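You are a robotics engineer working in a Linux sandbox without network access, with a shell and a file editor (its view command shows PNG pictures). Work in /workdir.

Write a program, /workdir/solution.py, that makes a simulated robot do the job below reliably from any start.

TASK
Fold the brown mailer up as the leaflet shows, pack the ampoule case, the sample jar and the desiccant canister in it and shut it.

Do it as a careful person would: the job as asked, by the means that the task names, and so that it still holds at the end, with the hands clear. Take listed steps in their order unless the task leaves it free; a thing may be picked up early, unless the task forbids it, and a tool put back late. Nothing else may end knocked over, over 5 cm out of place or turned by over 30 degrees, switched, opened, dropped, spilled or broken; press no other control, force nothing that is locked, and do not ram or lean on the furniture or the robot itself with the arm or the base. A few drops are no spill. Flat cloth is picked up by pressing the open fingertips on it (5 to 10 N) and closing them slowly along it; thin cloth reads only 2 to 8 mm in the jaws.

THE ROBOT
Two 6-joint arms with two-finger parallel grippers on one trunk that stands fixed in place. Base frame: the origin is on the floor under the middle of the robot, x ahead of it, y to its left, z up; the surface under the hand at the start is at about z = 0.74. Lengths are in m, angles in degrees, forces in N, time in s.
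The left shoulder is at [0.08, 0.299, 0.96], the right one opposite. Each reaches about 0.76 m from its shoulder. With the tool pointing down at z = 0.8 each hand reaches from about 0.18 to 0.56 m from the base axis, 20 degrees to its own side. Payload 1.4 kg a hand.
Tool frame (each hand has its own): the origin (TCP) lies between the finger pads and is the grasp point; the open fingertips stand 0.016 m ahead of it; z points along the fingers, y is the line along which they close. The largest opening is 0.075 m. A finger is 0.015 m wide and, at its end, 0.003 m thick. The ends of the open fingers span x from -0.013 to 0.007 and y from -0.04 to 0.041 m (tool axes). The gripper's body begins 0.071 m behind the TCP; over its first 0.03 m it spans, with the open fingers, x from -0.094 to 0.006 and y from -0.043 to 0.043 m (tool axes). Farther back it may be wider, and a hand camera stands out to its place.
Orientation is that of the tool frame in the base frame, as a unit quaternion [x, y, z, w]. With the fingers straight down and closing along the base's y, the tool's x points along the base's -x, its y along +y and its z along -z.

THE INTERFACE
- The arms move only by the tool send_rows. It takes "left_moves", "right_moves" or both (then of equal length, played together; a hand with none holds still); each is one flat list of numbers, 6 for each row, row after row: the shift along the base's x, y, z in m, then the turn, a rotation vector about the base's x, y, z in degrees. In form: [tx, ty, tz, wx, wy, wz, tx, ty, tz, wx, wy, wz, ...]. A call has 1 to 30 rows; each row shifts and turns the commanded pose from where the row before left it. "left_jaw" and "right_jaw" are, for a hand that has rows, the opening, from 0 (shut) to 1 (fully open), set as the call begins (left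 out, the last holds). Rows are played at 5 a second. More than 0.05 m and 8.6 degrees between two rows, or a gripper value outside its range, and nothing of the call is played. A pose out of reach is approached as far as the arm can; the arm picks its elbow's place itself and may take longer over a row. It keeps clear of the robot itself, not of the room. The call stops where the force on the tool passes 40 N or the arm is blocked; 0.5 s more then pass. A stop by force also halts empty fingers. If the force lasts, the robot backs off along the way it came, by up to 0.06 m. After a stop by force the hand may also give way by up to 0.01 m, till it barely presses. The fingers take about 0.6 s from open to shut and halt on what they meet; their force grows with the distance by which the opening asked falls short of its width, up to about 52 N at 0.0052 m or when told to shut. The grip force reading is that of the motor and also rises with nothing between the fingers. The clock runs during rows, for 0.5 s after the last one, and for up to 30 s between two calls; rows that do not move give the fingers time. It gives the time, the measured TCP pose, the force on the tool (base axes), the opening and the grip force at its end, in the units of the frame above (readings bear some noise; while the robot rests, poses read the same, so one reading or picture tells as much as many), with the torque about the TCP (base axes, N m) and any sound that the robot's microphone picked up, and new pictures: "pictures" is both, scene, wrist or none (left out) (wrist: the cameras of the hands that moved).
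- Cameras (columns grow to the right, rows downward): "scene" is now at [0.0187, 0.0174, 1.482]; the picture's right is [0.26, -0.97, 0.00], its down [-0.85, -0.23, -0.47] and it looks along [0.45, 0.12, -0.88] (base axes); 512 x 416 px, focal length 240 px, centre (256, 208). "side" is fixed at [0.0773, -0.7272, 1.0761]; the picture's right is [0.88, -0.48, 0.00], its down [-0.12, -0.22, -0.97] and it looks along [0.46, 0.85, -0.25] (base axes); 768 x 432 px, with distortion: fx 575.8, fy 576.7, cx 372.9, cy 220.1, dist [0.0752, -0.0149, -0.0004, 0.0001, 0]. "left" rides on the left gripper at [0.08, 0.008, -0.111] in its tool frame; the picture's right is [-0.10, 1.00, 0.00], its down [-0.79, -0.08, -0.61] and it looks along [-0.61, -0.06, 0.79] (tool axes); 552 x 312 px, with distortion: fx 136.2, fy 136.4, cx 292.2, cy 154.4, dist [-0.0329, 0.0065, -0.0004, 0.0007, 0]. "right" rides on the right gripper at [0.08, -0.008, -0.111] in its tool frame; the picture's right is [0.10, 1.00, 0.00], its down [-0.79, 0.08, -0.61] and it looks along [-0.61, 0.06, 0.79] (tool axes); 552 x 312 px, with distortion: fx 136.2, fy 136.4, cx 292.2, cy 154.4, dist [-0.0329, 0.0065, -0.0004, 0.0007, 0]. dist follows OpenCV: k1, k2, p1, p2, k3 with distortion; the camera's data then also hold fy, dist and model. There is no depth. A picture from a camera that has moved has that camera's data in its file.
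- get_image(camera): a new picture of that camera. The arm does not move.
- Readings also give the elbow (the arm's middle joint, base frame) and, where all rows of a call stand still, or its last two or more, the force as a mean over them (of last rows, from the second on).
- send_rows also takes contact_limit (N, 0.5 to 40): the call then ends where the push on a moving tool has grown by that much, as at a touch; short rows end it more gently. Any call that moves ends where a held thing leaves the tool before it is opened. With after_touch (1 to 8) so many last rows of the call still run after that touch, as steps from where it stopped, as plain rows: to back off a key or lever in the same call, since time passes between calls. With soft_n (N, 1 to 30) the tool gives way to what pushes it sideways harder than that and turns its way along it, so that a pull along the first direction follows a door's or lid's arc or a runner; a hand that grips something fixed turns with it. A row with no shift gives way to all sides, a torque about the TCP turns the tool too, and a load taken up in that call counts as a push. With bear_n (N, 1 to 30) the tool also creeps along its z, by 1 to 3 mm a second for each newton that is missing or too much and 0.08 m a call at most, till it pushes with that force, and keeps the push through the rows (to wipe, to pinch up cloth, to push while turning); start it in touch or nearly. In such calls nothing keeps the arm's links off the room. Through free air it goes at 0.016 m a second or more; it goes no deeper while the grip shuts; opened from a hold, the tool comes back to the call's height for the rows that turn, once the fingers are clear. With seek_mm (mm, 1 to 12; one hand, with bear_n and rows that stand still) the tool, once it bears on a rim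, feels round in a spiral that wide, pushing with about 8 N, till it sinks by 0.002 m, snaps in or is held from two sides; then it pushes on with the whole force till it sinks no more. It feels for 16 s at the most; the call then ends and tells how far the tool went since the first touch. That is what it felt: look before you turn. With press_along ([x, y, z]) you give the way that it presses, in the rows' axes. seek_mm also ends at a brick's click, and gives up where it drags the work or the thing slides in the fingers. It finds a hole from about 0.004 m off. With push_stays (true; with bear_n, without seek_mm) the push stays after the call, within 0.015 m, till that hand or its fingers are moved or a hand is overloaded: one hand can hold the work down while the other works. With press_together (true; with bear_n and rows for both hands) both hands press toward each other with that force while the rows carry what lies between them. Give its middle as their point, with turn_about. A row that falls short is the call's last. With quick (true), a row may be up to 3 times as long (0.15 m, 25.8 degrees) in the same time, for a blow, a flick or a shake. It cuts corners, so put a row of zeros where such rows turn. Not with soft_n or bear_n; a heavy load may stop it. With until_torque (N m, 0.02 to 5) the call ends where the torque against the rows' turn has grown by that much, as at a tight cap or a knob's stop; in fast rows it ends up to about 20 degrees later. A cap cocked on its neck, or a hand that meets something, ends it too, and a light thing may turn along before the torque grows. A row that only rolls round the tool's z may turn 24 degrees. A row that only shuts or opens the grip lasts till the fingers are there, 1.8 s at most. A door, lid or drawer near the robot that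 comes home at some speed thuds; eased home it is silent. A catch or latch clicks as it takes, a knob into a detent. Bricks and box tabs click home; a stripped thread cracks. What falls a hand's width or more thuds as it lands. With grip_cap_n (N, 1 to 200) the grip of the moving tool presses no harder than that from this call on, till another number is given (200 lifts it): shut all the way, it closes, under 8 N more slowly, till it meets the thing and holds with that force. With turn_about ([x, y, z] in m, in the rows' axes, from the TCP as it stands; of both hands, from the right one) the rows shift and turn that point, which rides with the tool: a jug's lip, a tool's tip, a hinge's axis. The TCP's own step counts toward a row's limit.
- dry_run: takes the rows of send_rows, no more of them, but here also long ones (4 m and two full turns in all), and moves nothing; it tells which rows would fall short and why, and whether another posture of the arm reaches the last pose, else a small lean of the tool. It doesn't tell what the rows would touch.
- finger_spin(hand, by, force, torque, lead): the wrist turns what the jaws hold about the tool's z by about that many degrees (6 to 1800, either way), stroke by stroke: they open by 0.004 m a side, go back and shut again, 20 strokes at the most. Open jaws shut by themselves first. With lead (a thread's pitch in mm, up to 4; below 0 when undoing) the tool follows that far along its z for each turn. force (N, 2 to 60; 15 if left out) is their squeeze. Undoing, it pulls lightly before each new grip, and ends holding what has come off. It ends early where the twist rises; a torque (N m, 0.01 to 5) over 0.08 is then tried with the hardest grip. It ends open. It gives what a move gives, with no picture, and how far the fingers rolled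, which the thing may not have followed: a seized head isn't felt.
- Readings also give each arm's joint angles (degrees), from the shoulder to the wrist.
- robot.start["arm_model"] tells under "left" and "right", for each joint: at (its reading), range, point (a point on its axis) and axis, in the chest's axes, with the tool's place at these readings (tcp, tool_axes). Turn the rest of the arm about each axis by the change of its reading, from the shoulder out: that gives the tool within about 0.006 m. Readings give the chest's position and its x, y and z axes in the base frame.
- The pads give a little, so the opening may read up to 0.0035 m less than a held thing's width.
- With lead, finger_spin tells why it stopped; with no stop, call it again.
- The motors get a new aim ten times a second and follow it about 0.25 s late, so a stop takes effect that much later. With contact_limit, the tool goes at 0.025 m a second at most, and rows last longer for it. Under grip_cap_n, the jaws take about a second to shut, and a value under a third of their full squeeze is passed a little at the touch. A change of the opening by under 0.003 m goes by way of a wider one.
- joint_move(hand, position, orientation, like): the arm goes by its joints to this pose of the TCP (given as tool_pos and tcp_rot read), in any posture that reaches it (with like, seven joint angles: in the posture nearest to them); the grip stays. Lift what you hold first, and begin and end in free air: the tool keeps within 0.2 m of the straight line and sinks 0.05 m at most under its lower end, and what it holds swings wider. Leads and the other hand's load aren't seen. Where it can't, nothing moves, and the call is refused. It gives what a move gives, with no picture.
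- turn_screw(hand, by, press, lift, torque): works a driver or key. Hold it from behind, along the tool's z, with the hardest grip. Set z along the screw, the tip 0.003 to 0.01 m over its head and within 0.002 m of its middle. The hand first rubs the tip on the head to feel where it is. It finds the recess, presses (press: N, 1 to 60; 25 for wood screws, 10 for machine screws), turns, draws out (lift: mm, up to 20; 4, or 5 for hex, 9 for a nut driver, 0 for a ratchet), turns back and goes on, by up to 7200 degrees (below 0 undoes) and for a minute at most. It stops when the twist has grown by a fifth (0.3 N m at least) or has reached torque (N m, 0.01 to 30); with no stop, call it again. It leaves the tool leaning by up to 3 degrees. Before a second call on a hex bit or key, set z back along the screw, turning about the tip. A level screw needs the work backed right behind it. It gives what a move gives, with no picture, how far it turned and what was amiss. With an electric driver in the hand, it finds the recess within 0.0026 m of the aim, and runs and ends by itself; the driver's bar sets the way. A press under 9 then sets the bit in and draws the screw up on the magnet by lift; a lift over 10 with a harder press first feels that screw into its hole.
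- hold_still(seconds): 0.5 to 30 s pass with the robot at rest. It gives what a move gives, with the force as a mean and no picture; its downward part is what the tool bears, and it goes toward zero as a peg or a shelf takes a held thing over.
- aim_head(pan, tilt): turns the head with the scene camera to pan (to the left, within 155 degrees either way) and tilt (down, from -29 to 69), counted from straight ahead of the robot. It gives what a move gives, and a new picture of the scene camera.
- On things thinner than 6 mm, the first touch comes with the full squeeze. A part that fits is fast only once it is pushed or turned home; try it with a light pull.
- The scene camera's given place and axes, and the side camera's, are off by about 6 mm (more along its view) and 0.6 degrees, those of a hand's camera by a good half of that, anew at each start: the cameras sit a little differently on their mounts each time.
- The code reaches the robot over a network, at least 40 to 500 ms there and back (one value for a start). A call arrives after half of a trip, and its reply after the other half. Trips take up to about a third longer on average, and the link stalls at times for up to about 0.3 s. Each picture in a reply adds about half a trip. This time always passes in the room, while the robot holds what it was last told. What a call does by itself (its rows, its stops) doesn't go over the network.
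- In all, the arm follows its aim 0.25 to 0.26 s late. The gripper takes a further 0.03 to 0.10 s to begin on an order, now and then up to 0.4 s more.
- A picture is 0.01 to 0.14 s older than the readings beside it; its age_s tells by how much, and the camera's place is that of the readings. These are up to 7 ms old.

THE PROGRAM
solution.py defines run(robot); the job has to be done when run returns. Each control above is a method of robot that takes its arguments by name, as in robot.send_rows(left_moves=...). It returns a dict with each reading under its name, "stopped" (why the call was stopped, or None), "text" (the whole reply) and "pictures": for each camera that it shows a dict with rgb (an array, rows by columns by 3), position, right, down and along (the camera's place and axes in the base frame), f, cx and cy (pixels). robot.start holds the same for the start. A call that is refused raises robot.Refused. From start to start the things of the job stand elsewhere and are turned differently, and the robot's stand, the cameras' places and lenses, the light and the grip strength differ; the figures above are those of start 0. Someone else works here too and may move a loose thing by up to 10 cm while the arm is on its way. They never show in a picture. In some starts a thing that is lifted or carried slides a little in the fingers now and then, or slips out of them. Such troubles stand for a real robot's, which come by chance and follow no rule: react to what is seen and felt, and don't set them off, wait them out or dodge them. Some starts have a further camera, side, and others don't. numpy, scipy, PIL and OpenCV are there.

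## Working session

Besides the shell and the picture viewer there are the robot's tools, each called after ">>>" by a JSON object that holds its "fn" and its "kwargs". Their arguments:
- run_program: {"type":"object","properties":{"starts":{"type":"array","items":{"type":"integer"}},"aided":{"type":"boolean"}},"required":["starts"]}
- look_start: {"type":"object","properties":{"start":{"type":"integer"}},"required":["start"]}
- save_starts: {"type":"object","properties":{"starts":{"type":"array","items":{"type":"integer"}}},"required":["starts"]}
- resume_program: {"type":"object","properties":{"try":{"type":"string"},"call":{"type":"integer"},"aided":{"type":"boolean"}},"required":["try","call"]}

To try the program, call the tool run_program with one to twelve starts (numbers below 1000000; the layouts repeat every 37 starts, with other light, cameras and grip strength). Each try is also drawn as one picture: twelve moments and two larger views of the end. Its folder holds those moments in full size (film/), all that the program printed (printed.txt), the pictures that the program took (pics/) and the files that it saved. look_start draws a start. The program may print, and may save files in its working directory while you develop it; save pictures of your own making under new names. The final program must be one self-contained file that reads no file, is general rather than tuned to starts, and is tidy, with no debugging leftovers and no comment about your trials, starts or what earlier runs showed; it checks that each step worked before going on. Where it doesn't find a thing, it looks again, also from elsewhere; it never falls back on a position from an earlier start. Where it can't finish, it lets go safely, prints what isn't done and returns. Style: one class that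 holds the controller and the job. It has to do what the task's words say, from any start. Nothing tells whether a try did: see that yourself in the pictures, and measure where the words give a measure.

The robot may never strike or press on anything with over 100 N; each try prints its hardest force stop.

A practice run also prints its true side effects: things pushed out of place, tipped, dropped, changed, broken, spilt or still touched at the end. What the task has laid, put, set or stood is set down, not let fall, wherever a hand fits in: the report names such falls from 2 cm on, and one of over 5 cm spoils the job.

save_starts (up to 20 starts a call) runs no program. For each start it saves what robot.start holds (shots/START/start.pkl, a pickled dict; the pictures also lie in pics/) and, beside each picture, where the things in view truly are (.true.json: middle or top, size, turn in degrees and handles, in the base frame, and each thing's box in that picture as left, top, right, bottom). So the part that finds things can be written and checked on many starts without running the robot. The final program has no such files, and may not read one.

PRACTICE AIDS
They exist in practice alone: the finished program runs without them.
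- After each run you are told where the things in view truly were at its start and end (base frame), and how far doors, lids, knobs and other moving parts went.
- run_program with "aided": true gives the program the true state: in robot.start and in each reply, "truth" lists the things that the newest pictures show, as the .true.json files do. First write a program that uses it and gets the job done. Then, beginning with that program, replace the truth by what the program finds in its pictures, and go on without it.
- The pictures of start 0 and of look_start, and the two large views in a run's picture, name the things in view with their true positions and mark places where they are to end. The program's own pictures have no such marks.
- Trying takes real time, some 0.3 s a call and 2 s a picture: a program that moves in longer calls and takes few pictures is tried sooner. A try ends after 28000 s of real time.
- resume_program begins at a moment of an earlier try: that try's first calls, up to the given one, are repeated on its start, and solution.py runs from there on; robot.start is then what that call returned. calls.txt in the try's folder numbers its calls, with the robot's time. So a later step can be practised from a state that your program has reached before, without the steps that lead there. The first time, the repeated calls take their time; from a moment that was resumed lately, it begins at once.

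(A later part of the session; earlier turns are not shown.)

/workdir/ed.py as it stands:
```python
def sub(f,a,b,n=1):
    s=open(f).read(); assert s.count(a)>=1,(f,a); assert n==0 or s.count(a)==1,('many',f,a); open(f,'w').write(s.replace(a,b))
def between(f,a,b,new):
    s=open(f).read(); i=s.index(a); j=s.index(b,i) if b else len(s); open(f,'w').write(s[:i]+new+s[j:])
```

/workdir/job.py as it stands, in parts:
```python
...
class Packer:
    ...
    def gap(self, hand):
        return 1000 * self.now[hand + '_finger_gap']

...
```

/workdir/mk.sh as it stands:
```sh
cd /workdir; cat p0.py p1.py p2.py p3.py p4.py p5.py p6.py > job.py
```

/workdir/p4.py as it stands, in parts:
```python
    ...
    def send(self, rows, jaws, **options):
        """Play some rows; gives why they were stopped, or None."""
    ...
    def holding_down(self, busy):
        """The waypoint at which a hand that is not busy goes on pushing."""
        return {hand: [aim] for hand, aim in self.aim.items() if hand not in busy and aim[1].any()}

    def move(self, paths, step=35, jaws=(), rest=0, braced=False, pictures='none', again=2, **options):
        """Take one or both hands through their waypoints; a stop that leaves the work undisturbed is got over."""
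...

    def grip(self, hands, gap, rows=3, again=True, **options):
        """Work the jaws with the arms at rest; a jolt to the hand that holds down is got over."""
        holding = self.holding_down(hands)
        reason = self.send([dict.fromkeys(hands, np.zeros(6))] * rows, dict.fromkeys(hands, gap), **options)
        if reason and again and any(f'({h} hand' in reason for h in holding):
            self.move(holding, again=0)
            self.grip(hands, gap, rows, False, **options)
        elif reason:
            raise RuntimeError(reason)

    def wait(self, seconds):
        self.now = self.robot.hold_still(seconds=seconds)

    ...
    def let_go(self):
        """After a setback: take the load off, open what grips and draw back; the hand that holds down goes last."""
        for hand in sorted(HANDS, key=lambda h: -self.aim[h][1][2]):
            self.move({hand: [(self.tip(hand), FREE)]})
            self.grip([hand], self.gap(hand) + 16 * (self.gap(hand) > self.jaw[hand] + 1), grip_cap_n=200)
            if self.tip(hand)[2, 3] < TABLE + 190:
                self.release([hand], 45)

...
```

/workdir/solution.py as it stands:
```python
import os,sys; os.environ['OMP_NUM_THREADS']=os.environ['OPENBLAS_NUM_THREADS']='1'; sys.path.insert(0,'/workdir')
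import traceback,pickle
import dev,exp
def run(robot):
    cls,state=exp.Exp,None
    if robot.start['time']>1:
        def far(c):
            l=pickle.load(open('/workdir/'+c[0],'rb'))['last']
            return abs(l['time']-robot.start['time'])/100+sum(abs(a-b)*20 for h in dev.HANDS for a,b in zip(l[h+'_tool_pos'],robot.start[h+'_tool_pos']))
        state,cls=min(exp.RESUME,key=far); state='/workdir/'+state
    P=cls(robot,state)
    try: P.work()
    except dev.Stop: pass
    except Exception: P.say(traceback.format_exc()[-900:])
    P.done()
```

```bash
cd /workdir && cat > e10.py <<'EOF'
from ed import *
between('p4.py','    def grip(self','    def wait(','''    def grip(self, hands, gap, rows=3, again=2, **options):
        """Work the jaws with the arms at rest; after a stop, a hand that held down does so again."""
        holding = self.holding_down(hands)
        reason = self.send([dict.fromkeys(hands, np.zeros(6))] * rows, dict.fromkeys(hands, gap), **options)
        if reason and not again:
            raise RuntimeError(reason)
        if reason:
            if holding:
                self.move(holding, again=0)
            self.grip(hands, gap, rows, again - 1, **options)

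''')
sub('p4.py',"""            self.grip([hand], self.gap(hand) + 16 * (self.gap(hand) > self.jaw[hand] + 1), grip_cap_n=200)
""","""            gripping = self.gap(hand) > self.jaw[hand] + 1 or 1 < self.gap(hand) < 15
            self.grip([hand], self.gap(hand) + 16 * gripping, grip_cap_n=200)
""")
EOF
python e10.py && sh mk.sh && cp solution.py old/stub.py && cp job.py solution.py && python -c "import solution" && nproc
```

```text
2
```

>>> {"fn": "run_program", "kwargs": {"starts": [111,112,113,115,116,117,118,119,120,121,123,143]}}

```text
start 111: the program ran to its end; ended at 826 s after 376 calls; force stops 0; side effects: none; picture: runs/080_start111/film.png
truly, at the start (base frame, m): brown mailer middle [0.449, 0.107, 0.742], turned -72.0 degrees; ampoule case middle [0.337, -0.204, 0.749], turned 98.0 degrees; brown mailer inside top [0.453, 0.108, 0.743], turned -72.0 degrees; sample jar middle [0.33, 0.352, 0.752], turned -32.0 degrees; desiccant canister middle [0.508, 0.336, 0.748], turned 88.0 degrees; brown mailer left front ear middle [0.336, 0.19, 0.741], turned to -0.0 degrees (shut 90.0, open 0.0); brown mailer left inner wall middle [0.391, 0.285, 0.742], turned to 0.0 degrees (shut 90.0, open 0.0); brown mailer left wall top middle [0.401, 0.254, 0.742], turned to -0.0 degrees (shut 90.0, open 0.0); brown mailer left outer wall middle [0.411, 0.224, 0.742], turned to -0.0 degrees (shut 90.0, open 0.0); brown mailer right front ear middle [0.407, -0.026, 0.741], turned to -0.0 degrees (shut 90.0, open 0.0); brown mailer front wall middle [0.371, 0.082, 0.741], turned to 0.0 degrees (shut 90.0, open 0.0); brown mailer left back ear middle [0.492, 0.241, 0.742], turned to 0.0 degrees (shut 90.0, open 0.0); brown mailer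 right outer wall middle [0.487, -0.009, 0.742], turned to 0.0 degrees (shut 90.0, open 0.0); brown mailer right wall top middle [0.497, -0.04, 0.742], turned to 0.0 degrees (shut 90.0, open 0.0); brown mailer right inner wall middle [0.507, -0.07, 0.742], turned to 0.0 degrees (shut 90.0, open 0.0); brown mailer back wall middle [0.528, 0.133, 0.742], turned to 0.0 degrees (shut 90.0, open 0.0)
truly, at the end (base frame, m): brown mailer middle [0.447, 0.055, 0.741], turned -90.0 degrees; ampoule case middle [0.447, 0.013, 0.752], turned 0.0 degrees; brown mailer inside top [0.451, 0.055, 0.743], turned -90.0 degrees; sample jar middle [0.465, 0.091, 0.755], turned -43.0 degrees; desiccant canister middle [0.429, 0.062, 0.751], turned 84.0 degrees; brown mailer left wall top middle [0.447, 0.145, 0.799], turned to 92.9 degrees (shut 90.0, open 0.0); brown mailer left front ear middle [0.417, 0.145, 0.769], turned to 89.5 degrees (shut 90.0, open 0.0); brown mailer left outer wall middle [0.447, 0.148, 0.771], turned to 89.5 degrees (shut 90.0, open 0.0); brown mailer left inner wall middle [0.447, 0.141, 0.771], turned to 86.3 degrees (shut 90.0, open 0.0); brown mailer left lid wing middle [0.453, 0.134, 0.776], turned to 98.3 degrees (shut 90.0, open 0.0); brown mailer left back ear middle [0.479, 0.145, 0.771], turned to 89.7 degrees (shut 90.0, open 0.0); hose plug middle [0.44, -0.455, 0.747], turned -180.0 degrees; brown mailer lid middle [0.453, 0.055, 0.797], turned to 97.1 degrees (shut 90.0, open 0.0); hose plug middle [0.395, -0.495, 0.747], turned -180.0 degrees; brown mailer front wall middle [0.393, 0.055, 0.77], turned to 89.9 degrees (shut 90.0, open 0.0); brown mailer tuck flap middle [0.399, 0.055, 0.769], turned to 81.8 degrees (shut 90.0, open 0.0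)
truly, parts that move: brown mailer left front ear turns from 90 (shut) to 0 (open) degrees: -0 at the start, -74.2 to 157.7 on the way, 89.5 at the end; brown mailer left inner wall turns from 90 (shut) to 0 (open) degrees: 0 at the start, 0 to 110.4 on the way, 86.3 at the end; brown mailer left wall top turns from 90 (shut) to 0 (open) degrees: -0 at the start, -0.2 to 99.4 on the way, 92.9 at the end; brown mailer left outer wall turns from 90 (shut) to 0 (open) degrees: -0 at the start, -0 to 90.5 on the way, 89.5 at the end; brown mailer right front ear turns from 90 (shut) to 0 (open) degrees: -0 at the start, -74.2 to 154.8 on the way, 89.5 at the end; brown mailer front wall turns from 90 (shut) to 0 (open) degrees: 0 at the start, 0 to 159.7 on the way, 89.9 at the end; brown mailer left back ear turns from 90 (shut) to 0 (open) degrees: 0 at the start, -76.7 to 164.6 on the way, 89.7 at the end; brown mailer right outer wall turns from 90 (shut) to 0 (open) degrees: 0 at the start, 0 to 90.5 on the way, 89.5 at the end
Setback with the left wing: stopped in row 6 (right hand): the arm was blocked (hand on something outside); the commanded pose is now the measured one
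The mailer is folded, packed and shut.

start 112: the program ran to its end; ended at 844 s after 375 calls; force stops 0; side effects: none; picture: runs/080_start112/film.png
truly, at the start (base frame, m): brown mailer middle [0.406, 0.099, 0.741], turned -155.0 degrees; ampoule case middle [0.383, -0.268, 0.749], turned -160.0 degrees; brown mailer inside top [0.408, 0.095, 0.743], turned -155.0 degrees; sample jar middle [0.364, 0.327, 0.752], turned -55.0 degrees; desiccant canister middle [0.453, 0.353, 0.748], turned 56.0 degrees; brown mailer right inner wall middle [0.237, 0.019, 0.741], turned to -0.0 degrees (shut 90.0, open 0.0); brown mailer right back ear middle [0.338, -0.024, 0.741], turned to 0.0 degrees (shut 90.0, open 0.0); brown mailer right wall top middle [0.266, 0.033, 0.741], turned to -0.0 degrees (shut 90.0, open 0.0); brown mailer right outer wall middle [0.295, 0.047, 0.741], turned to -0.0 degrees (shut 90.0, open 0.0); brown mailer right lid wing middle [0.383, -0.095, 0.741], turned to 0.0 degrees (shut 90.0, open 0.0); brown mailer right front ear middle [0.268, 0.124, 0.741], turned to -0.0 degrees (shut 90.0, open 0.0); brown mailer back wall middle [0.441, 0.023, 0.741], turned to -0.0 degrees (shut 90.0, open 0.0); brown mailer front wall middle [0.371, 0.173, 0.741], turned to 0.0 degrees (shut 90.0, open 0.0); brown mailer lid middle [0.476, -0.05, 0.741], turned to -0.0 degrees (shut 90.0, open 0.0); brown mailer left front ear middle [0.474, 0.221, 0.741], turned to -0.0 degrees (shut 90.0, open 0.0); brown mailer tuck flap middle [0.509, -0.121, 0.741], turned to -0.0 degrees (shut 90.0, open 0.0)
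truly, at the end (base frame, m): brown mailer middle [0.438, 0.058, 0.741], turned -90.0 degrees; ampoule case middle [0.434, 0.019, 0.752], turned 180.0 degrees; brown mailer inside top [0.442, 0.058, 0.743], turned -90.0 degrees; sample jar middle [0.46, 0.092, 0.755], turned -57.0 degrees; desiccant canister middle [0.42, 0.067, 0.751], turned 52.0 degrees; brown mailer left wall top middle [0.438, 0.149, 0.799], turned to 93.0 degrees (shut 90.0, open 0.0); brown mailer left front ear middle [0.408, 0.148, 0.769], turned to 89.6 degrees (shut 90.0, open 0.0); brown mailer left outer wall middle [0.438, 0.152, 0.771], turned to 89.5 degrees (shut 90.0, open 0.0); brown mailer left inner wall middle [0.438, 0.145, 0.771], turned to 86.2 degrees (shut 90.0, open 0.0); brown mailer left lid wing middle [0.445, 0.137, 0.776], turned to 98.3 degrees (shut 90.0, open 0.0); brown mailer left back ear middle [0.471, 0.148, 0.771], turned to 89.7 degrees (shut 90.0, open 0.0); brown mailer lid middle [0.445, 0.058, 0.797], turned to 97.2 degrees (shut 90.0, open 0.0); hose plug middle [0.44, -0.455, 0.747], turned -180.0 degrees; brown mailer front wall middle [0.384, 0.058, 0.77], turned to 90.1 degrees (shut 90.0, open 0.0); brown mailer tuck flap middle [0.39, 0.058, 0.769], turned to 81.6 degrees (shut 90.0, open 0.0); hose plug middle [0.395, -0.495, 0.747], turned -180.0 degrees
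truly, parts that move: brown mailer right inner wall turns from 90 (shut) to 0 (open) degrees: -0 at the start, -0 to 110.5 on the way, 97 at the end; brown mailer right back ear turns from 90 (shut) to 0 (open) degrees: 0 at the start, -75.4 to 158.2 on the way, 89.4 at the end; brown mailer right wall top turns from 90 (shut) to 0 (open) degrees: -0 at the start, -0 to 99.4 on the way, 82.2 at the end; brown mailer right outer wall turns from 90 (shut) to 0 (open) degrees: -0 at the start, -0 to 90.5 on the way, 89.5 at the end; brown mailer right lid wing turns from 90 (shut) to 0 (open) degrees: 0 at the start, 0 to 172 on the way, 97.6 at the end; brown mailer right front ear turns from 90 (shut) to 0 (open) degrees: -0 at the start, -75.9 to 153 on the way, 89.5 at the end; brown mailer back wall turns from 90 (shut) to 0 (open) degrees: -0 at the start, -1.4 to 160.1 on the way, 85.2 at the end; brown mailer front wall turns from 90 (shut) to 0 (open) degrees: 0 at the start, 0 to 160.2 on the way, 90.1 at the end
Setback with locking the left side: stopped in row 3 (left hand): the held thing left the tool; the commanded pose is now the measured one
The mailer is folded, packed and shut.

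start 113: the program ran to its end; ended at 988 s after 423 calls; force stops 1, the hardest at 40 N; side effects: none; picture: runs/080_start113/film.png
truly, at the start (base frame, m): brown mailer middle [0.396, 0.019, 0.741], turned -162.0 degrees; ampoule case middle [0.266, -0.296, 0.749], turned 4.0 degrees; brown mailer inside top [0.397, 0.015, 0.743], turned -162.0 degrees; sample jar middle [0.36, 0.208, 0.752], turned -170.0 degrees; desiccant canister middle [0.32, 0.301, 0.748], turned -155.0 degrees; brown mailer right back ear middle [0.313, -0.094, 0.741], turned to 0.0 degrees (shut 90.0, open 0.0); brown mailer right lid wing middle [0.349, -0.17, 0.741], turned to 0.0 degrees (shut 90.0, open 0.0); brown mailer right outer wall middle [0.28, -0.019, 0.741], turned to -0.0 degrees (shut 90.0, open 0.0); brown mailer right wall top middle [0.249, -0.029, 0.741], turned to 0.0 degrees (shut 90.0, open 0.0); brown mailer back wall middle [0.422, -0.06, 0.741], turned to -0.0 degrees (shut 90.0, open 0.0); brown mailer right inner wall middle [0.218, -0.038, 0.741], turned to 0.0 degrees (shut 90.0, open 0.0); brown mailer front wall middle [0.371, 0.098, 0.741], turned to 0.0 degrees (shut 90.0, open 0.0); brown mailer lid middle [0.447, -0.138, 0.741], turned to -0.0 degrees (shut 90.0, open 0.0); brown mailer right front ear middle [0.263, 0.062, 0.741], turned to -0.0 degrees (shut 90.0, open 0.0); brown mailer left front ear middle [0.479, 0.132, 0.741], turned to -0.0 degrees (shut 90.0, open 0.0); brown mailer tuck flap middle [0.471, -0.211, 0.741], turned to -0.0 degrees (shut 90.0, open 0.0)
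truly, at the end (base frame, m): brown mailer middle [0.435, 0.055, 0.741], turned -88.0 degrees; ampoule case middle [0.442, 0.013, 0.752], turned 0.0 degrees; brown mailer inside top [0.439, 0.055, 0.743], turned -88.0 degrees; sample jar middle [0.452, 0.09, 0.755], turned -172.0 degrees; desiccant canister middle [0.418, 0.061, 0.751], turned -153.0 degrees; brown mailer left wall top middle [0.433, 0.145, 0.799], turned to 93.0 degrees (shut 90.0, open 0.0); brown mailer left front ear middle [0.402, 0.144, 0.769], turned to 89.8 degrees (shut 90.0, open 0.0); brown mailer left outer wall middle [0.433, 0.149, 0.771], turned to 89.5 degrees (shut 90.0, open 0.0); brown mailer left inner wall middle [0.433, 0.141, 0.771], turned to 86.3 degrees (shut 90.0, open 0.0); brown mailer left lid wing middle [0.44, 0.134, 0.776], turned to 98.6 degrees (shut 90.0, open 0.0); brown mailer left back ear middle [0.466, 0.146, 0.771], turned to 89.8 degrees (shut 90.0, open 0.0); hose plug middle [0.39, -0.455, 0.747], turned -180.0 degrees; brown mailer lid middle [0.442, 0.055, 0.797], turned to 97.3 degrees (shut 90.0, open 0.0); hose plug middle [0.345, -0.495, 0.747], turned -180.0 degrees; brown mailer front wall middle [0.381, 0.054, 0.77], turned to 89.9 degrees (shut 90.0, open 0.0); brown mailer tuck flap middle [0.387, 0.054, 0.769], turned to 81.6 degrees (shut 90.0, open 0.0)
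truly, parts that move: brown mailer right back ear turns from 90 (shut) to 0 (open) degrees: 0 at the start, -76.5 to 169.3 on the way, 89.5 at the end; brown mailer right lid wing turns from 90 (shut) to 0 (open) degrees: 0 at the start, -0.1 to 172 on the way, 98.6 at the end; brown mailer right outer wall turns from 90 (shut) to 0 (open) degrees: -0 at the start, -6.3 to 90.5 on the way, 89.6 at the end; brown mailer right wall top turns from 90 (shut) to 0 (open) degrees: 0 at the start, 0 to 99.2 on the way, 81.3 at the end; brown mailer back wall turns from 90 (shut) to 0 (open) degrees: -0 at the start, -0.4 to 160.4 on the way, 85.2 at the end; brown mailer right inner wall turns from 90 (shut) to 0 (open) degrees: 0 at the start, 0 to 110.4 on the way, 97.9 at the end; brown mailer front wall turns from 90 (shut) to 0 (open) degrees: 0 at the start, 0 to 160.3 on the way, 89.9 at the end; brown mailer lid turns from 90 (shut) to 0 (open) degrees: -0 at the start, -87.9 to 97.4 on the way, 97.3 at the end
Setback with setting the sample jar aside: the sample jar is not in the fingers
Setback with the front wall: stopped in row 4 (right hand): the arm was blocked; the commanded pose is now the measured one
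The mailer is folded, packed and shut.

start 115: the program ran to its end; ended at 848 s after 386 calls; force stops 0; side effects: none; picture: runs/080_start115/film.png
truly, at the start (base frame, m): brown mailer middle [0.4, 0.141, 0.741], turned -127.0 degrees; ampoule case middle [0.339, -0.183, 0.749], turned 82.0 degrees; brown mailer inside top [0.403, 0.138, 0.743], turned -127.0 degrees; sample jar middle [0.389, 0.354, 0.752], turned 99.0 degrees; desiccant canister middle [0.299, 0.306, 0.748], turned 61.0 degrees; brown mailer right inner wall middle [0.289, -0.009, 0.741], turned to 0.0 degrees (shut 90.0, open 0.0); brown mailer right wall top middle [0.308, 0.017, 0.741], turned to 0.0 degrees (shut 90.0, open 0.0); brown mailer right outer wall middle [0.327, 0.043, 0.741], turned to -0.0 degrees (shut 90.0, open 0.0); brown mailer right front ear middle [0.267, 0.098, 0.741], turned to -0.0 degrees (shut 90.0, open 0.0); brown mailer right back ear middle [0.398, 0.001, 0.741], turned to 0.0 degrees (shut 90.0, open 0.0); brown mailer front wall middle [0.334, 0.19, 0.741], turned to 0.0 degrees (shut 90.0, open 0.0); brown mailer right lid wing middle [0.471, -0.04, 0.741], turned to 0.0 degrees (shut 90.0, open 0.0); brown mailer left front ear middle [0.402, 0.281, 0.741], turned to -0.0 degrees (shut 90.0, open 0.0); brown mailer back wall middle [0.467, 0.091, 0.741], turned to -0.0 degrees (shut 90.0, open 0.0); brown mailer lid middle [0.532, 0.043, 0.741], turned to -0.0 degrees (shut 90.0, open 0.0); brown mailer left outer wall middle [0.473, 0.239, 0.741], turned to -0.0 degrees (shut 90.0, open 0.0)
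truly, at the end (base frame, m): brown mailer middle [0.446, 0.059, 0.741], turned -85.0 degrees; ampoule case middle [0.447, 0.018, 0.752], turned 4.0 degrees; brown mailer inside top [0.45, 0.059, 0.743], turned -85.0 degrees; sample jar middle [0.461, 0.1, 0.755], turned 102.0 degrees; desiccant canister middle [0.426, 0.071, 0.751], turned 94.0 degrees; brown mailer left wall top middle [0.439, 0.149, 0.8], turned to 81.6 degrees (shut 90.0, open 0.0); brown mailer left front ear middle [0.409, 0.146, 0.769], turned to 89.5 degrees (shut 90.0, open 0.0); hose plug middle [0.39, -0.405, 0.747], turned -180.0 degrees; brown mailer left outer wall middle [0.439, 0.152, 0.771], turned to 89.6 degrees (shut 90.0, open 0.0); brown mailer left inner wall middle [0.439, 0.145, 0.772], turned to 97.6 degrees (shut 90.0, open 0.0); brown mailer left lid wing middle [0.447, 0.138, 0.776], turned to 98.3 degrees (shut 90.0, open 0.0); hose plug middle [0.345, -0.445, 0.747], turned -180.0 degrees; brown mailer left back ear middle [0.471, 0.151, 0.771], turned to 89.6 degrees (shut 90.0, open 0.0); hose plug middle [0.3, -0.49, 0.747], turned -180.0 degrees; brown mailer lid middle [0.452, 0.06, 0.797], turned to 97.3 degrees (shut 90.0, open 0.0); brown mailer front wall middle [0.392, 0.055, 0.77], turned to 89.8 degrees (shut 90.0, open 0.0)
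truly, parts that move: brown mailer right inner wall turns from 90 (shut) to 0 (open) degrees: 0 at the start, 0 to 110.1 on the way, 98.6 at the end; brown mailer right wall top turns from 90 (shut) to 0 (open) degrees: 0 at the start, 0 to 99.4 on the way, 80.5 at the end; brown mailer right outer wall turns from 90 (shut) to 0 (open) degrees: -0 at the start, -0 to 90.5 on the way, 89.6 at the end; brown mailer right front ear turns from 90 (shut) to 0 (open) degrees: -0 at the start, -77 to 150.7 on the way, 89.5 at the end; brown mailer right back ear turns from 90 (shut) to 0 (open) degrees: 0 at the start, -75.4 to 171.6 on the way, 90 at the end; brown mailer front wall turns from 90 (shut) to 0 (open) degrees: 0 at the start, 0 to 160.6 on the way, 89.8 at the end; brown mailer right lid wing turns from 90 (shut) to 0 (open) degrees: 0 at the start, -0.2 to 172 on the way, 98.5 at the end; brown mailer left front ear turns from 90 (shut) to 0 (open) degrees: -0 at the start, -77 to 165.6 on the way, 89.5 at the end
Setback with packing the sample jar: the sample jar is not where it was
The mailer is folded, packed and shut.

start 116: the program ran to its end; ended at 1124 s after 506 calls; force stops 0; side effects: none; picture: runs/080_start116/film.png
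truly, at the start (base frame, m): brown mailer middle [0.474, 0.123, 0.741], turned -97.0 degrees; ampoule case middle [0.564, -0.133, 0.749], turned 84.0 degrees; brown mailer inside top [0.477, 0.123, 0.743], turned -97.0 degrees; sample jar middle [0.513, 0.412, 0.752], turned 25.0 degrees; desiccant canister middle [0.652, 0.406, 0.748], turned 19.0 degrees; brown mailer left front ear middle [0.407, 0.246, 0.741], turned to -0.0 degrees (shut 90.0, open 0.0); brown mailer right front ear middle [0.378, 0.021, 0.741], turned to -0.0 degrees (shut 90.0, open 0.0); brown mailer front wall middle [0.391, 0.134, 0.741], turned to 0.0 degrees (shut 90.0, open 0.0); brown mailer right inner wall middle [0.45, -0.062, 0.741], turned to 0.0 degrees (shut 90.0, open 0.0); brown mailer right wall top middle [0.454, -0.03, 0.741], turned to 0.0 degrees (shut 90.0, open 0.0); brown mailer right outer wall middle [0.458, 0.002, 0.741], turned to -0.0 degrees (shut 90.0, open 0.0); brown mailer left outer wall middle [0.489, 0.245, 0.741], turned to -0.0 degrees (shut 90.0, open 0.0); brown mailer left wall top middle [0.493, 0.277, 0.741], turned to 0.0 degrees (shut 90.0, open 0.0); brown mailer left inner wall middle [0.497, 0.308, 0.741], turned to 0.0 degrees (shut 90.0, open 0.0); brown mailer right back ear middle [0.54, 0.0, 0.741], turned to 0.0 degrees (shut 90.0, open 0.0); brown mailer left back ear middle [0.569, 0.225, 0.741], turned to 0.0 degrees (shut 90.0, open 0.0)
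truly, at the end (base frame, m): brown mailer middle [0.442, 0.045, 0.741], turned -89.0 degrees; ampoule case middle [0.437, 0.005, 0.752], turned 0.0 degrees; brown mailer inside top [0.446, 0.045, 0.743], turned -89.0 degrees; sample jar middle [0.462, 0.082, 0.755], turned 13.0 degrees; desiccant canister middle [0.422, 0.053, 0.751], turned 12.0 degrees; brown mailer left lid wing middle [0.49, 0.125, 0.855], turned to 96.2 degrees (shut 90.0, open 0.0); brown mailer left wall top middle [0.441, 0.135, 0.8], turned to 82.4 degrees (shut 90.0, open 0.0); brown mailer tuck flap middle [0.496, 0.045, 0.909], turned to 85.8 degrees (shut 90.0, open 0.0); brown mailer left front ear middle [0.411, 0.134, 0.769], turned to 89.5 degrees (shut 90.0, open 0.0); brown mailer left outer wall middle [0.441, 0.138, 0.771], turned to 89.6 degrees (shut 90.0, open 0.0); brown mailer left inner wall middle [0.441, 0.131, 0.772], turned to 96.8 degrees (shut 90.0, open 0.0); brown mailer left back ear middle [0.474, 0.135, 0.771], turned to 89.4 degrees (shut 90.0, open 0.0); brown mailer right lid wing middle [0.492, -0.034, 0.855], turned to 96.2 degrees (shut 90.0, open 0.0); brown mailer lid middle [0.511, 0.046, 0.851], turned to -5.3 degrees (shut 90.0, open 0.0); brown mailer right wall top middle [0.443, -0.046, 0.799], turned to 92.5 degrees (shut 90.0, open 0.0); brown mailer front wall middle [0.388, 0.044, 0.77], turned to 90.2 degrees (shut 90.0, open 0.0)
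truly, parts that move: brown mailer left front ear turns from 90 (shut) to 0 (open) degrees: -0 at the start, -76.1 to 166.6 on the way, 89.5 at the end; brown mailer right front ear turns from 90 (shut) to 0 (open) degrees: -0 at the start, -76.1 to 154.8 on the way, 89.5 at the end; brown mailer front wall turns from 90 (shut) to 0 (open) degrees: 0 at the start, 0 to 160.3 on the way, 90.2 at the end; brown mailer right inner wall turns from 90 (shut) to 0 (open) degrees: 0 at the start, 0 to 109.1 on the way, 86.8 at the end; brown mailer right wall top turns from 90 (shut) to 0 (open) degrees: 0 at the start, 0 to 99.5 on the way, 92.5 at the end; brown mailer right outer wall turns from 90 (shut) to 0 (open) degrees: -0 at the start, -0.4 to 90.5 on the way, 89.5 at the end; brown mailer left outer wall turns from 90 (shut) to 0 (open) degrees: -0 at the start, -0 to 90.5 on the way, 89.6 at the end; brown mailer left wall top turns from 90 (shut) to 0 (open) degrees: 0 at the start, 0 to 99.4 on the way, 82.4 at the end
Setback with shutting the lid: the fingers do not hold the tuck against the wings
Setback with shutting the lid: the fingers did not meet the card
Setback with shutting the lid: the fingers do not hold the tuck against the wings
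Setback with shutting the lid: the fingers do not hold the tuck against the wings
Setback with shutting the lid: the fingers do not hold the tuck against the wings
Setback with shutting the lid: the fingers do not hold the tuck against the wings
Setback with shutting the lid: the fingers do not hold the tuck against the wings
Gave up: could not manage shutting the lid. Not done: shutting the lid.

start 117: the program ran to its end; ended at 983 s after 382 calls; force stops 0; side effects: none; picture: runs/080_start117/film.png
truly, at the start (base frame, m): brown mailer middle [0.247, 0.033, 0.741], turned -111.0 degrees; ampoule case middle [0.232, -0.244, 0.749], turned -32.0 degrees; brown mailer inside top [0.251, 0.032, 0.743], turned -111.0 degrees; sample jar middle [0.187, 0.215, 0.752], turned 166.0 degrees; desiccant canister middle [0.316, 0.301, 0.748], turned 20.0 degrees; brown mailer right back ear middle [0.283, -0.102, 0.741], turned to 0.0 degrees (shut 90.0, open 0.0); brown mailer back wall middle [0.325, 0.004, 0.741], turned to -0.0 degrees (shut 90.0, open 0.0); brown mailer right outer wall middle [0.204, -0.081, 0.741], turned to -0.0 degrees (shut 90.0, open 0.0); brown mailer left inner wall middle [0.314, 0.208, 0.741], turned to 0.0 degrees (shut 90.0, open 0.0); brown mailer right wall top middle [0.192, -0.111, 0.741], turned to 0.0 degrees (shut 90.0, open 0.0); brown mailer left wall top middle [0.302, 0.178, 0.741], turned to 0.0 degrees (shut 90.0, open 0.0); brown mailer right lid wing middle [0.365, -0.122, 0.741], turned to 0.0 degrees (shut 90.0, open 0.0); brown mailer lid middle [0.401, -0.025, 0.741], turned to -0.0 degrees (shut 90.0, open 0.0); brown mailer left outer wall middle [0.291, 0.148, 0.741], turned to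 -0.0 degrees (shut 90.0, open 0.0); brown mailer right inner wall middle [0.181, -0.141, 0.741], turned to 0.0 degrees (shut 90.0, open 0.0); brown mailer right front ear middle [0.131, -0.044, 0.741], turned to -0.0 degrees (shut 90.0, open 0.0)
truly, at the end (base frame, m): brown mailer middle [0.421, 0.059, 0.741], turned -89.0 degrees; ampoule case middle [0.427, 0.017, 0.752], turned 1.0 degrees; brown mailer inside top [0.425, 0.059, 0.743], turned -89.0 degrees; sample jar middle [0.439, 0.097, 0.755], turned 169.0 degrees; desiccant canister middle [0.403, 0.068, 0.751], turned 22.0 degrees; brown mailer left wall top middle [0.42, 0.149, 0.799], turned to 93.0 degrees (shut 90.0, open 0.0); brown mailer left front ear middle [0.389, 0.149, 0.769], turned to 89.5 degrees (shut 90.0, open 0.0); brown mailer left outer wall middle [0.42, 0.153, 0.771], turned to 89.5 degrees (shut 90.0, open 0.0); brown mailer left inner wall middle [0.42, 0.145, 0.771], turned to 86.2 degrees (shut 90.0, open 0.0); brown mailer left lid wing middle [0.427, 0.138, 0.776], turned to 98.8 degrees (shut 90.0, open 0.0); brown mailer left back ear middle [0.453, 0.15, 0.771], turned to 89.6 degrees (shut 90.0, open 0.0); hose plug middle [0.34, -0.455, 0.747], turned -180.0 degrees; brown mailer lid middle [0.428, 0.059, 0.797], turned to 97.3 degrees (shut 90.0, open 0.0); hose plug middle [0.295, -0.495, 0.747], turned -180.0 degrees; brown mailer front wall middle [0.367, 0.058, 0.77], turned to 89.6 degrees (shut 90.0, open 0.0); brown mailer tuck flap middle [0.373, 0.058, 0.769], turned to 81.5 degrees (shut 90.0, open 0.0)
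truly, parts that move: brown mailer right back ear turns from 90 (shut) to 0 (open) degrees: 0 at the start, -75.8 to 169 on the way, 89.5 at the end; brown mailer back wall turns from 90 (shut) to 0 (open) degrees: -0 at the start, -0.2 to 160.2 on the way, 85.2 at the end; brown mailer right outer wall turns from 90 (shut) to 0 (open) degrees: -0 at the start, -0 to 90.5 on the way, 89.5 at the end; brown mailer left inner wall turns from 90 (shut) to 0 (open) degrees: 0 at the start, 0 to 110.7 on the way, 86.2 at the end; brown mailer right wall top turns from 90 (shut) to 0 (open) degrees: 0 at the start, -3.6 to 99.3 on the way, 82.1 at the end; brown mailer left wall top turns from 90 (shut) to 0 (open) degrees: 0 at the start, 0 to 99.4 on the way, 93 at the end; brown mailer right lid wing turns from 90 (shut) to 0 (open) degrees: 0 at the start, 0 to 172 on the way, 98.8 at the end; brown mailer lid turns from 90 (shut) to 0 (open) degrees: -0 at the start, -82.4 to 97.4 on the way, 97.3 at the end
The mailer is folded, packed and shut.

start 118: the program ran to its end; ended at 851 s after 359 calls; force stops 0; side effects: none; picture: runs/080_start118/film.png
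truly, at the start (base frame, m): brown mailer middle [0.41, 0.084, 0.741], turned -114.0 degrees; ampoule case middle [0.628, -0.168, 0.749], turned -122.0 degrees; brown mailer inside top [0.414, 0.082, 0.743], turned -114.0 degrees; sample jar middle [0.462, 0.373, 0.752], turned 41.0 degrees; desiccant canister middle [0.39, 0.42, 0.748], turned 71.0 degrees; brown mailer right front ear middle [0.289, 0.013, 0.741], turned to -0.0 degrees (shut 90.0, open 0.0); brown mailer right wall top middle [0.347, -0.057, 0.741], turned to 0.0 degrees (shut 90.0, open 0.0); brown mailer right inner wall middle [0.334, -0.086, 0.741], turned to 0.0 degrees (shut 90.0, open 0.0); brown mailer right outer wall middle [0.36, -0.028, 0.741], turned to -0.0 degrees (shut 90.0, open 0.0); brown mailer right back ear middle [0.438, -0.053, 0.741], turned to 0.0 degrees (shut 90.0, open 0.0); brown mailer front wall middle [0.335, 0.118, 0.741], turned to 0.0 degrees (shut 90.0, open 0.0); brown mailer left front ear middle [0.382, 0.221, 0.741], turned to -0.0 degrees (shut 90.0, open 0.0); brown mailer back wall middle [0.486, 0.05, 0.741], turned to -0.0 degrees (shut 90.0, open 0.0); brown mailer right lid wing middle [0.519, -0.077, 0.741], turned to 0.0 degrees (shut 90.0, open 0.0); brown mailer left outer wall middle [0.46, 0.196, 0.741], turned to -0.0 degrees (shut 90.0, open 0.0); brown mailer left wall top middle [0.473, 0.225, 0.741], turned to 0.0 degrees (shut 90.0, open 0.0)
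truly, at the end (base frame, m): brown mailer middle [0.447, 0.057, 0.741], turned -90.0 degrees; ampoule case middle [0.445, 0.019, 0.752], turned -180.0 degrees; brown mailer inside top [0.451, 0.057, 0.743], turned -90.0 degrees; sample jar middle [0.465, 0.096, 0.755], turned 32.0 degrees; desiccant canister middle [0.427, 0.068, 0.751], turned 82.0 degrees; brown mailer left wall top middle [0.446, 0.147, 0.8], turned to 80.9 degrees (shut 90.0, open 0.0); brown mailer left front ear middle [0.416, 0.146, 0.769], turned to 90.0 degrees (shut 90.0, open 0.0); brown mailer left outer wall middle [0.446, 0.15, 0.771], turned to 89.6 degrees (shut 90.0, open 0.0); brown mailer left inner wall middle [0.446, 0.143, 0.772], turned to 98.3 degrees (shut 90.0, open 0.0); brown mailer left lid wing middle [0.455, 0.136, 0.776], turned to 97.5 degrees (shut 90.0, open 0.0); brown mailer left back ear middle [0.48, 0.147, 0.772], turned to 89.8 degrees (shut 90.0, open 0.0); hose plug middle [0.445, -0.445, 0.747], turned -180.0 degrees; hose plug middle [0.49, -0.405, 0.747], turned -180.0 degrees; brown mailer lid middle [0.455, 0.057, 0.797], turned to 98.9 degrees (shut 90.0, open 0.0); hose plug middle [0.4, -0.49, 0.747], turned -180.0 degrees; brown mailer front wall middle [0.393, 0.056, 0.77], turned to 90.1 degrees (shut 90.0, open 0.0)
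truly, parts that move: brown mailer right front ear turns from 90 (shut) to 0 (open) degrees: -0 at the start, -77.9 to 149.2 on the way, 89.5 at the end; brown mailer right wall top turns from 90 (shut) to 0 (open) degrees: 0 at the start, 0 to 99.3 on the way, 80.6 at the end; brown mailer right inner wall turns from 90 (shut) to 0 (open) degrees: 0 at the start, 0 to 110.6 on the way, 98.6 at the end; brown mailer right outer wall turns from 90 (shut) to 0 (open) degrees: -0 at the start, -0 to 90.5 on the way, 89.6 at the end; brown mailer right back ear turns from 90 (shut) to 0 (open) degrees: 0 at the start, -71.6 to 163.6 on the way, 89.5 at the end; brown mailer front wall turns from 90 (shut) to 0 (open) degrees: 0 at the start, 0 to 160.8 on the way, 90.1 at the end; brown mailer left front ear turns from 90 (shut) to 0 (open) degrees: -0 at the start, -77.9 to 169.7 on the way, 90 at the end; brown mailer back wall turns from 90 (shut) to 0 (open) degrees: -0 at the start, -1.4 to 158.9 on the way, 83.6 at the end
The mailer is folded, packed and shut.

start 119: the program ran to its end; ended at 823 s after 366 calls; force stops 0; side effects: none; picture: runs/080_start119/film.png
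truly, at the start (base frame, m): brown mailer middle [0.404, 0.01, 0.741], turned -84.0 degrees; ampoule case middle [0.386, -0.299, 0.749], turned 162.0 degrees; brown mailer inside top [0.408, 0.01, 0.743], turned -84.0 degrees; sample jar middle [0.398, 0.397, 0.752], turned 176.0 degrees; desiccant canister middle [0.517, 0.222, 0.748], turned 168.0 degrees; brown mailer front wall middle [0.321, 0.001, 0.741], turned to 0.0 degrees (shut 90.0, open 0.0); brown mailer right front ear middle [0.334, -0.112, 0.741], turned to -0.0 degrees (shut 90.0, open 0.0); brown mailer right outer wall middle [0.416, -0.112, 0.741], turned to -0.0 degrees (shut 90.0, open 0.0); brown mailer left front ear middle [0.311, 0.115, 0.741], turned to -0.0 degrees (shut 90.0, open 0.0); brown mailer right wall top middle [0.419, -0.144, 0.741], turned to 0.0 degrees (shut 90.0, open 0.0); brown mailer right inner wall middle [0.422, -0.176, 0.741], turned to 0.0 degrees (shut 90.0, open 0.0); brown mailer left wall top middle [0.388, 0.164, 0.741], turned to 0.0 degrees (shut 90.0, open 0.0); brown mailer left outer wall middle [0.391, 0.132, 0.741], turned to -0.0 degrees (shut 90.0, open 0.0); brown mailer left inner wall middle [0.385, 0.195, 0.741], turned to 0.0 degrees (shut 90.0, open 0.0); brown mailer back wall middle [0.486, 0.018, 0.741], turned to -0.0 degrees (shut 90.0, open 0.0); brown mailer right back ear middle [0.496, -0.095, 0.741], turned to 0.0 degrees (shut 90.0, open 0.0)
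truly, at the end (base frame, m): brown mailer middle [0.449, 0.052, 0.741], turned -90.0 degrees; ampoule case middle [0.446, 0.009, 0.752], turned 180.0 degrees; brown mailer inside top [0.453, 0.052, 0.743], turned -90.0 degrees; sample jar middle [0.469, 0.09, 0.755], turned -170.0 degrees; desiccant canister middle [0.431, 0.061, 0.751], turned 177.0 degrees; brown mailer left wall top middle [0.449, 0.142, 0.799], turned to 93.0 degrees (shut 90.0, open 0.0); brown mailer left front ear middle [0.419, 0.142, 0.769], turned to 89.5 degrees (shut 90.0, open 0.0); brown mailer left outer wall middle [0.449, 0.145, 0.771], turned to 89.5 degrees (shut 90.0, open 0.0); brown mailer left inner wall middle [0.449, 0.138, 0.771], turned to 86.2 degrees (shut 90.0, open 0.0); brown mailer left lid wing middle [0.455, 0.131, 0.776], turned to 97.7 degrees (shut 90.0, open 0.0); brown mailer left back ear middle [0.482, 0.142, 0.771], turned to 89.6 degrees (shut 90.0, open 0.0); hose plug middle [0.44, -0.455, 0.747], turned -180.0 degrees; brown mailer lid middle [0.455, 0.052, 0.797], turned to 96.8 degrees (shut 90.0, open 0.0); hose plug middle [0.395, -0.495, 0.747], turned -180.0 degrees; brown mailer front wall middle [0.395, 0.052, 0.77], turned to 90.0 degrees (shut 90.0, open 0.0); brown mailer tuck flap middle [0.4, 0.052, 0.769], turned to 82.1 degrees (shut 90.0, open 0.0)
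truly, parts that move: brown mailer front wall turns from 90 (shut) to 0 (open) degrees: 0 at the start, 0 to 160.3 on the way, 90 at the end; brown mailer right front ear turns from 90 (shut) to 0 (open) degrees: -0 at the start, -76.1 to 154.1 on the way, 89.5 at the end; brown mailer right outer wall turns from 90 (shut) to 0 (open) degrees: -0 at the start, -0 to 90.5 on the way, 89.6 at the end; brown mailer left front ear turns from 90 (shut) to 0 (open) degrees: -0 at the start, -76.1 to 160.1 on the way, 89.5 at the end; brown mailer right wall top turns from 90 (shut) to 0 (open) degrees: 0 at the start, 0 to 99.4 on the way, 81.8 at the end; brown mailer right inner wall turns from 90 (shut) to 0 (open) degrees: 0 at the start, 0 to 110.6 on the way, 97.4 at the end; brown mailer left wall top turns from 90 (shut) to 0 (open) degrees: 0 at the start, -0.1 to 99.4 on the way, 93 at the end; brown mailer left outer wall turns from 90 (shut) to 0 (open) degrees: -0 at the start, -0 to 90.5 on the way, 89.5 at the end
The mailer is folded, packed and shut.

start 120: the program ran to its end; ended at 1123 s after 472 calls; force stops 0; side effects: none; picture: runs/080_start120/film.png
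truly, at the start (base frame, m): brown mailer middle [0.425, 0.14, 0.741], turned -135.0 degrees; ampoule case middle [0.341, -0.12, 0.749], turned 178.0 degrees; brown mailer inside top [0.428, 0.137, 0.743], turned -135.0 degrees; sample jar middle [0.393, 0.336, 0.752], turned 172.0 degrees; desiccant canister middle [0.577, 0.363, 0.748], turned 31.0 degrees; brown mailer right inner wall middle [0.293, 0.008, 0.741], turned to 0.0 degrees (shut 90.0, open 0.0); brown mailer right wall top middle [0.316, 0.03, 0.741], turned to 0.0 degrees (shut 90.0, open 0.0); brown mailer left front ear middle [0.448, 0.278, 0.741], turned to -0.0 degrees (shut 90.0, open 0.0); brown mailer right outer wall middle [0.338, 0.053, 0.741], turned to -0.0 degrees (shut 90.0, open 0.0); brown mailer front wall middle [0.367, 0.198, 0.741], turned to 0.0 degrees (shut 90.0, open 0.0); brown mailer right back ear middle [0.402, 0.002, 0.741], turned to 0.0 degrees (shut 90.0, open 0.0); brown mailer right front ear middle [0.287, 0.117, 0.741], turned to -0.0 degrees (shut 90.0, open 0.0); brown mailer left outer wall middle [0.512, 0.226, 0.741], turned to -0.0 degrees (shut 90.0, open 0.0); brown mailer right lid wing middle [0.469, -0.05, 0.741], turned to 0.0 degrees (shut 90.0, open 0.0); brown mailer left wall top middle [0.535, 0.249, 0.741], turned to 0.0 degrees (shut 90.0, open 0.0); brown mailer left inner wall middle [0.557, 0.271, 0.741], turned to 0.0 degrees (shut 90.0, open 0.0)
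truly, at the end (base frame, m): brown mailer middle [0.423, 0.054, 0.741], turned -90.0 degrees; ampoule case middle [0.407, 0.046, 0.752], turned 178.0 degrees; brown mailer inside top [0.427, 0.054, 0.743], turned -90.0 degrees; sample jar middle [0.435, 0.117, 0.755], turned 164.0 degrees; desiccant canister middle [0.394, 0.076, 0.751], turned 22.0 degrees; brown mailer left wall top middle [0.423, 0.144, 0.799], turned to 94.1 degrees (shut 90.0, open 0.0); brown mailer left front ear middle [0.392, 0.144, 0.77], turned to 89.4 degrees (shut 90.0, open 0.0); brown mailer left lid wing middle [0.427, 0.122, 0.79], turned to 131.2 degrees (shut 90.0, open 0.0); brown mailer left outer wall middle [0.423, 0.147, 0.771], turned to 89.5 degrees (shut 90.0, open 0.0); brown mailer left inner wall middle [0.423, 0.14, 0.771], turned to 85.2 degrees (shut 90.0, open 0.0); hose plug middle [0.44, -0.405, 0.747], turned -180.0 degrees; brown mailer left back ear middle [0.456, 0.144, 0.771], turned to 89.5 degrees (shut 90.0, open 0.0); hose plug middle [0.395, -0.445, 0.747], turned -180.0 degrees; brown mailer lid middle [0.429, 0.053, 0.806], turned to 86.7 degrees (shut 90.0, open 0.0); brown mailer tuck flap middle [0.375, 0.054, 0.787], turned to 90.5 degrees (shut 90.0, open 0.0); hose plug middle [0.35, -0.49, 0.747], turned -180.0 degrees
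truly, parts that move: brown mailer right inner wall turns from 90 (shut) to 0 (open) degrees: 0 at the start, 0 to 110 on the way, 97 at the end; brown mailer right wall top turns from 90 (shut) to 0 (open) degrees: 0 at the start, 0 to 99.3 on the way, 82.2 at the end; brown mailer left front ear turns from 90 (shut) to 0 (open) degrees: -0 at the start, -76.7 to 162.1 on the way, 89.4 at the end; brown mailer right outer wall turns from 90 (shut) to 0 (open) degrees: -0 at the start, -0 to 90.5 on the way, 89.5 at the end; brown mailer front wall turns from 90 (shut) to 0 (open) degrees: 0 at the start, 0 to 160.5 on the way, 87.9 at the end; brown mailer right back ear turns from 90 (shut) to 0 (open) degrees: 0 at the start, -77.3 to 160.1 on the way, 89.4 at the end; brown mailer right front ear turns from 90 (shut) to 0 (open) degrees: -0 at the start, -76.7 to 156.2 on the way, 89.5 at the end; brown mailer left outer wall turns from 90 (shut) to 0 (open) degrees: -0 at the start, -0 to 90.5 on the way, 89.5 at the end
Setback with the front wall: stopped in row 4 (right hand): the arm was blocked; the commanded pose is now the measured one
Setback with the right wing: the left hand slipped off what it should press
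Gave up: could not manage shutting the lid. Not done: shutting the lid.

start 121: the program ran to its end; ended at 925 s after 385 calls; force stops 1, the hardest at 40 N; side effects: none; picture: runs/080_start121/film.png
truly, at the start (base frame, m): brown mailer middle [0.445, 0.088, 0.741], turned -96.0 degrees; ampoule case middle [0.469, -0.238, 0.749], turned 113.0 degrees; brown mailer inside top [0.449, 0.088, 0.743], turned -96.0 degrees; sample jar middle [0.377, 0.288, 0.752], turned -97.0 degrees; desiccant canister middle [0.557, 0.297, 0.748], turned 154.0 degrees; brown mailer right front ear middle [0.352, -0.016, 0.741], turned to -0.0 degrees (shut 90.0, open 0.0); brown mailer right wall top middle [0.429, -0.066, 0.741], turned to 0.0 degrees (shut 90.0, open 0.0); brown mailer left front ear middle [0.376, 0.21, 0.741], turned to -0.0 degrees (shut 90.0, open 0.0); brown mailer right inner wall middle [0.425, -0.097, 0.741], turned to 0.0 degrees (shut 90.0, open 0.0); brown mailer right outer wall middle [0.432, -0.033, 0.741], turned to -0.0 degrees (shut 90.0, open 0.0); brown mailer front wall middle [0.363, 0.097, 0.741], turned to 0.0 degrees (shut 90.0, open 0.0); brown mailer left outer wall middle [0.458, 0.21, 0.741], turned to -0.0 degrees (shut 90.0, open 0.0); brown mailer left wall top middle [0.461, 0.242, 0.741], turned to 0.0 degrees (shut 90.0, open 0.0); brown mailer left inner wall middle [0.464, 0.274, 0.741], turned to 0.0 degrees (shut 90.0, open 0.0); brown mailer right back ear middle [0.514, -0.033, 0.741], turned to 0.0 degrees (shut 90.0, open 0.0); brown mailer left back ear middle [0.538, 0.193, 0.741], turned to 0.0 degrees (shut 90.0, open 0.0)
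truly, at the end (base frame, m): brown mailer middle [0.441, 0.059, 0.741], turned -90.0 degrees; ampoule case middle [0.439, 0.018, 0.752], turned 180.0 degrees; brown mailer inside top [0.445, 0.059, 0.743], turned -90.0 degrees; sample jar middle [0.46, 0.096, 0.755], turned -96.0 degrees; desiccant canister middle [0.422, 0.069, 0.751], turned 154.0 degrees; brown mailer left wall top middle [0.442, 0.149, 0.8], turned to 81.6 degrees (shut 90.0, open 0.0); brown mailer left front ear middle [0.411, 0.149, 0.769], turned to 89.5 degrees (shut 90.0, open 0.0); brown mailer left outer wall middle [0.442, 0.152, 0.771], turned to 89.6 degrees (shut 90.0, open 0.0); brown mailer left inner wall middle [0.442, 0.145, 0.772], turned to 97.6 degrees (shut 90.0, open 0.0); brown mailer left lid wing middle [0.449, 0.138, 0.776], turned to 98.7 degrees (shut 90.0, open 0.0); brown mailer left back ear middle [0.475, 0.149, 0.771], turned to 89.5 degrees (shut 90.0, open 0.0); brown mailer lid middle [0.448, 0.059, 0.797], turned to 97.7 degrees (shut 90.0, open 0.0); brown mailer front wall middle [0.387, 0.059, 0.77], turned to 89.8 degrees (shut 90.0, open 0.0); brown mailer tuck flap middle [0.393, 0.059, 0.769], turned to 81.0 degrees (shut 90.0, open 0.0); brown mailer right wall top middle [0.44, -0.031, 0.8], turned to 81.1 degrees (shut 90.0, open 0.0); hose plug middle [0.49, -0.455, 0.747], turned -180.0 degrees
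truly, parts that move: brown mailer right front ear turns from 90 (shut) to 0 (open) degrees: -0 at the start, -72.6 to 147.9 on the way, 89.5 at the end; brown mailer right wall top turns from 90 (shut) to 0 (open) degrees: 0 at the start, 0 to 99.5 on the way, 81.1 at the end; brown mailer left front ear turns from 90 (shut) to 0 (open) degrees: -0 at the start, -72.6 to 162.5 on the way, 89.5 at the end; brown mailer right inner wall turns from 90 (shut) to 0 (open) degrees: 0 at the start, 0 to 111 on the way, 98.1 at the end; brown mailer right outer wall turns from 90 (shut) to 0 (open) degrees: -0 at the start, -0.3 to 90.5 on the way, 89.6 at the end; brown mailer front wall turns from 90 (shut) to 0 (open) degrees: 0 at the start, 0 to 159.2 on the way, 89.8 at the end; brown mailer left outer wall turns from 90 (shut) to 0 (open) degrees: -0 at the start, -0 to 90.5 on the way, 89.6 at the end; brown mailer left wall top turns from 90 (shut) to 0 (open) degrees: 0 at the start, -0.1 to 99.5 on the way, 81.6 at the end
The mailer is folded, packed and shut.

start 123: the program ran to its end; ended at 413 s after 171 calls; force stops 0; side effects: none; picture: runs/080_start123/film.png
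truly, at the start (base frame, m): brown mailer middle [0.525, -0.029, 0.741], turned 143.0 degrees; ampoule case middle [0.301, -0.314, 0.749], turned 127.0 degrees; brown mailer inside top [0.522, -0.032, 0.743], turned 143.0 degrees; sample jar middle [0.588, 0.229, 0.752], turned -6.0 degrees; desiccant canister middle [0.645, 0.071, 0.748], turned 145.0 degrees; brown mailer right inner wall middle [0.376, 0.084, 0.741], turned to -0.0 degrees (shut 90.0, open 0.0); brown mailer tuck flap middle [0.378, -0.222, 0.741], turned to -0.0 degrees (shut 90.0, open 0.0); brown mailer lid middle [0.425, -0.16, 0.741], turned to -0.0 degrees (shut 90.0, open 0.0); brown mailer right lid wing middle [0.343, -0.098, 0.741], turned to 0.0 degrees (shut 90.0, open 0.0); brown mailer right wall top middle [0.402, 0.065, 0.741], turned to -0.0 degrees (shut 90.0, open 0.0); brown mailer right outer wall middle [0.427, 0.045, 0.741], turned to -0.0 degrees (shut 90.0, open 0.0); brown mailer back wall middle [0.474, -0.095, 0.741], turned to -0.0 degrees (shut 90.0, open 0.0); brown mailer right back ear middle [0.385, -0.025, 0.741], turned to 0.0 degrees (shut 90.0, open 0.0); brown mailer right front ear middle [0.484, 0.105, 0.741], turned to -0.0 degrees (shut 90.0, open 0.0); brown mailer left lid wing middle [0.507, -0.223, 0.741], turned to 0.0 degrees (shut 90.0, open 0.0); brown mailer left back ear middle [0.566, -0.163, 0.741], turned to 0.0 degrees (shut 90.0, open 0.0)
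truly, at the end (base frame, m): brown mailer middle [0.425, -0.062, 0.742], turned 160.0 degrees; ampoule case middle [0.32, -0.486, 0.749], turned 146.0 degrees; brown mailer inside top [0.423, -0.065, 0.743], turned 160.0 degrees; sample jar middle [0.588, 0.229, 0.752], turned -6.0 degrees; desiccant canister middle [0.555, 0.154, 0.748], turned 151.0 degrees; brown mailer tuck flap middle [0.342, -0.287, 0.767], turned to 0.9 degrees (shut 90.0, open 0.0); brown mailer lid middle [0.368, -0.215, 0.752], turned to 11.1 degrees (shut 90.0, open 0.0); brown mailer right lid wing middle [0.271, -0.18, 0.752], turned to 0.0 degrees (shut 90.0, open 0.0); brown mailer left lid wing middle [0.465, -0.251, 0.752], turned to -0.0 degrees (shut 90.0, open 0.0); brown mailer back wall middle [0.396, -0.14, 0.741], turned to -0.0 degrees (shut 90.0, open 0.0); brown mailer right back ear middle [0.29, -0.099, 0.742], turned to 0.6 degrees (shut 90.0, open 0.0); brown mailer right front ear middle [0.347, 0.039, 0.771], turned to -43.2 degrees (shut 90.0, open 0.0); brown mailer left back ear middle [0.503, -0.177, 0.742], turned to 0.2 degrees (shut 90.0, open 0.0); leaflet middle [0.64, -0.409, 0.873], turned -138.0 degrees; brown mailer front wall middle [0.442, -0.014, 0.77], turned to 95.6 degrees (shut 90.0, open 0.0); brown mailer right outer wall middle [0.31, -0.019, 0.742], turned to 0.2 degrees (shut 90.0, open 0.0)
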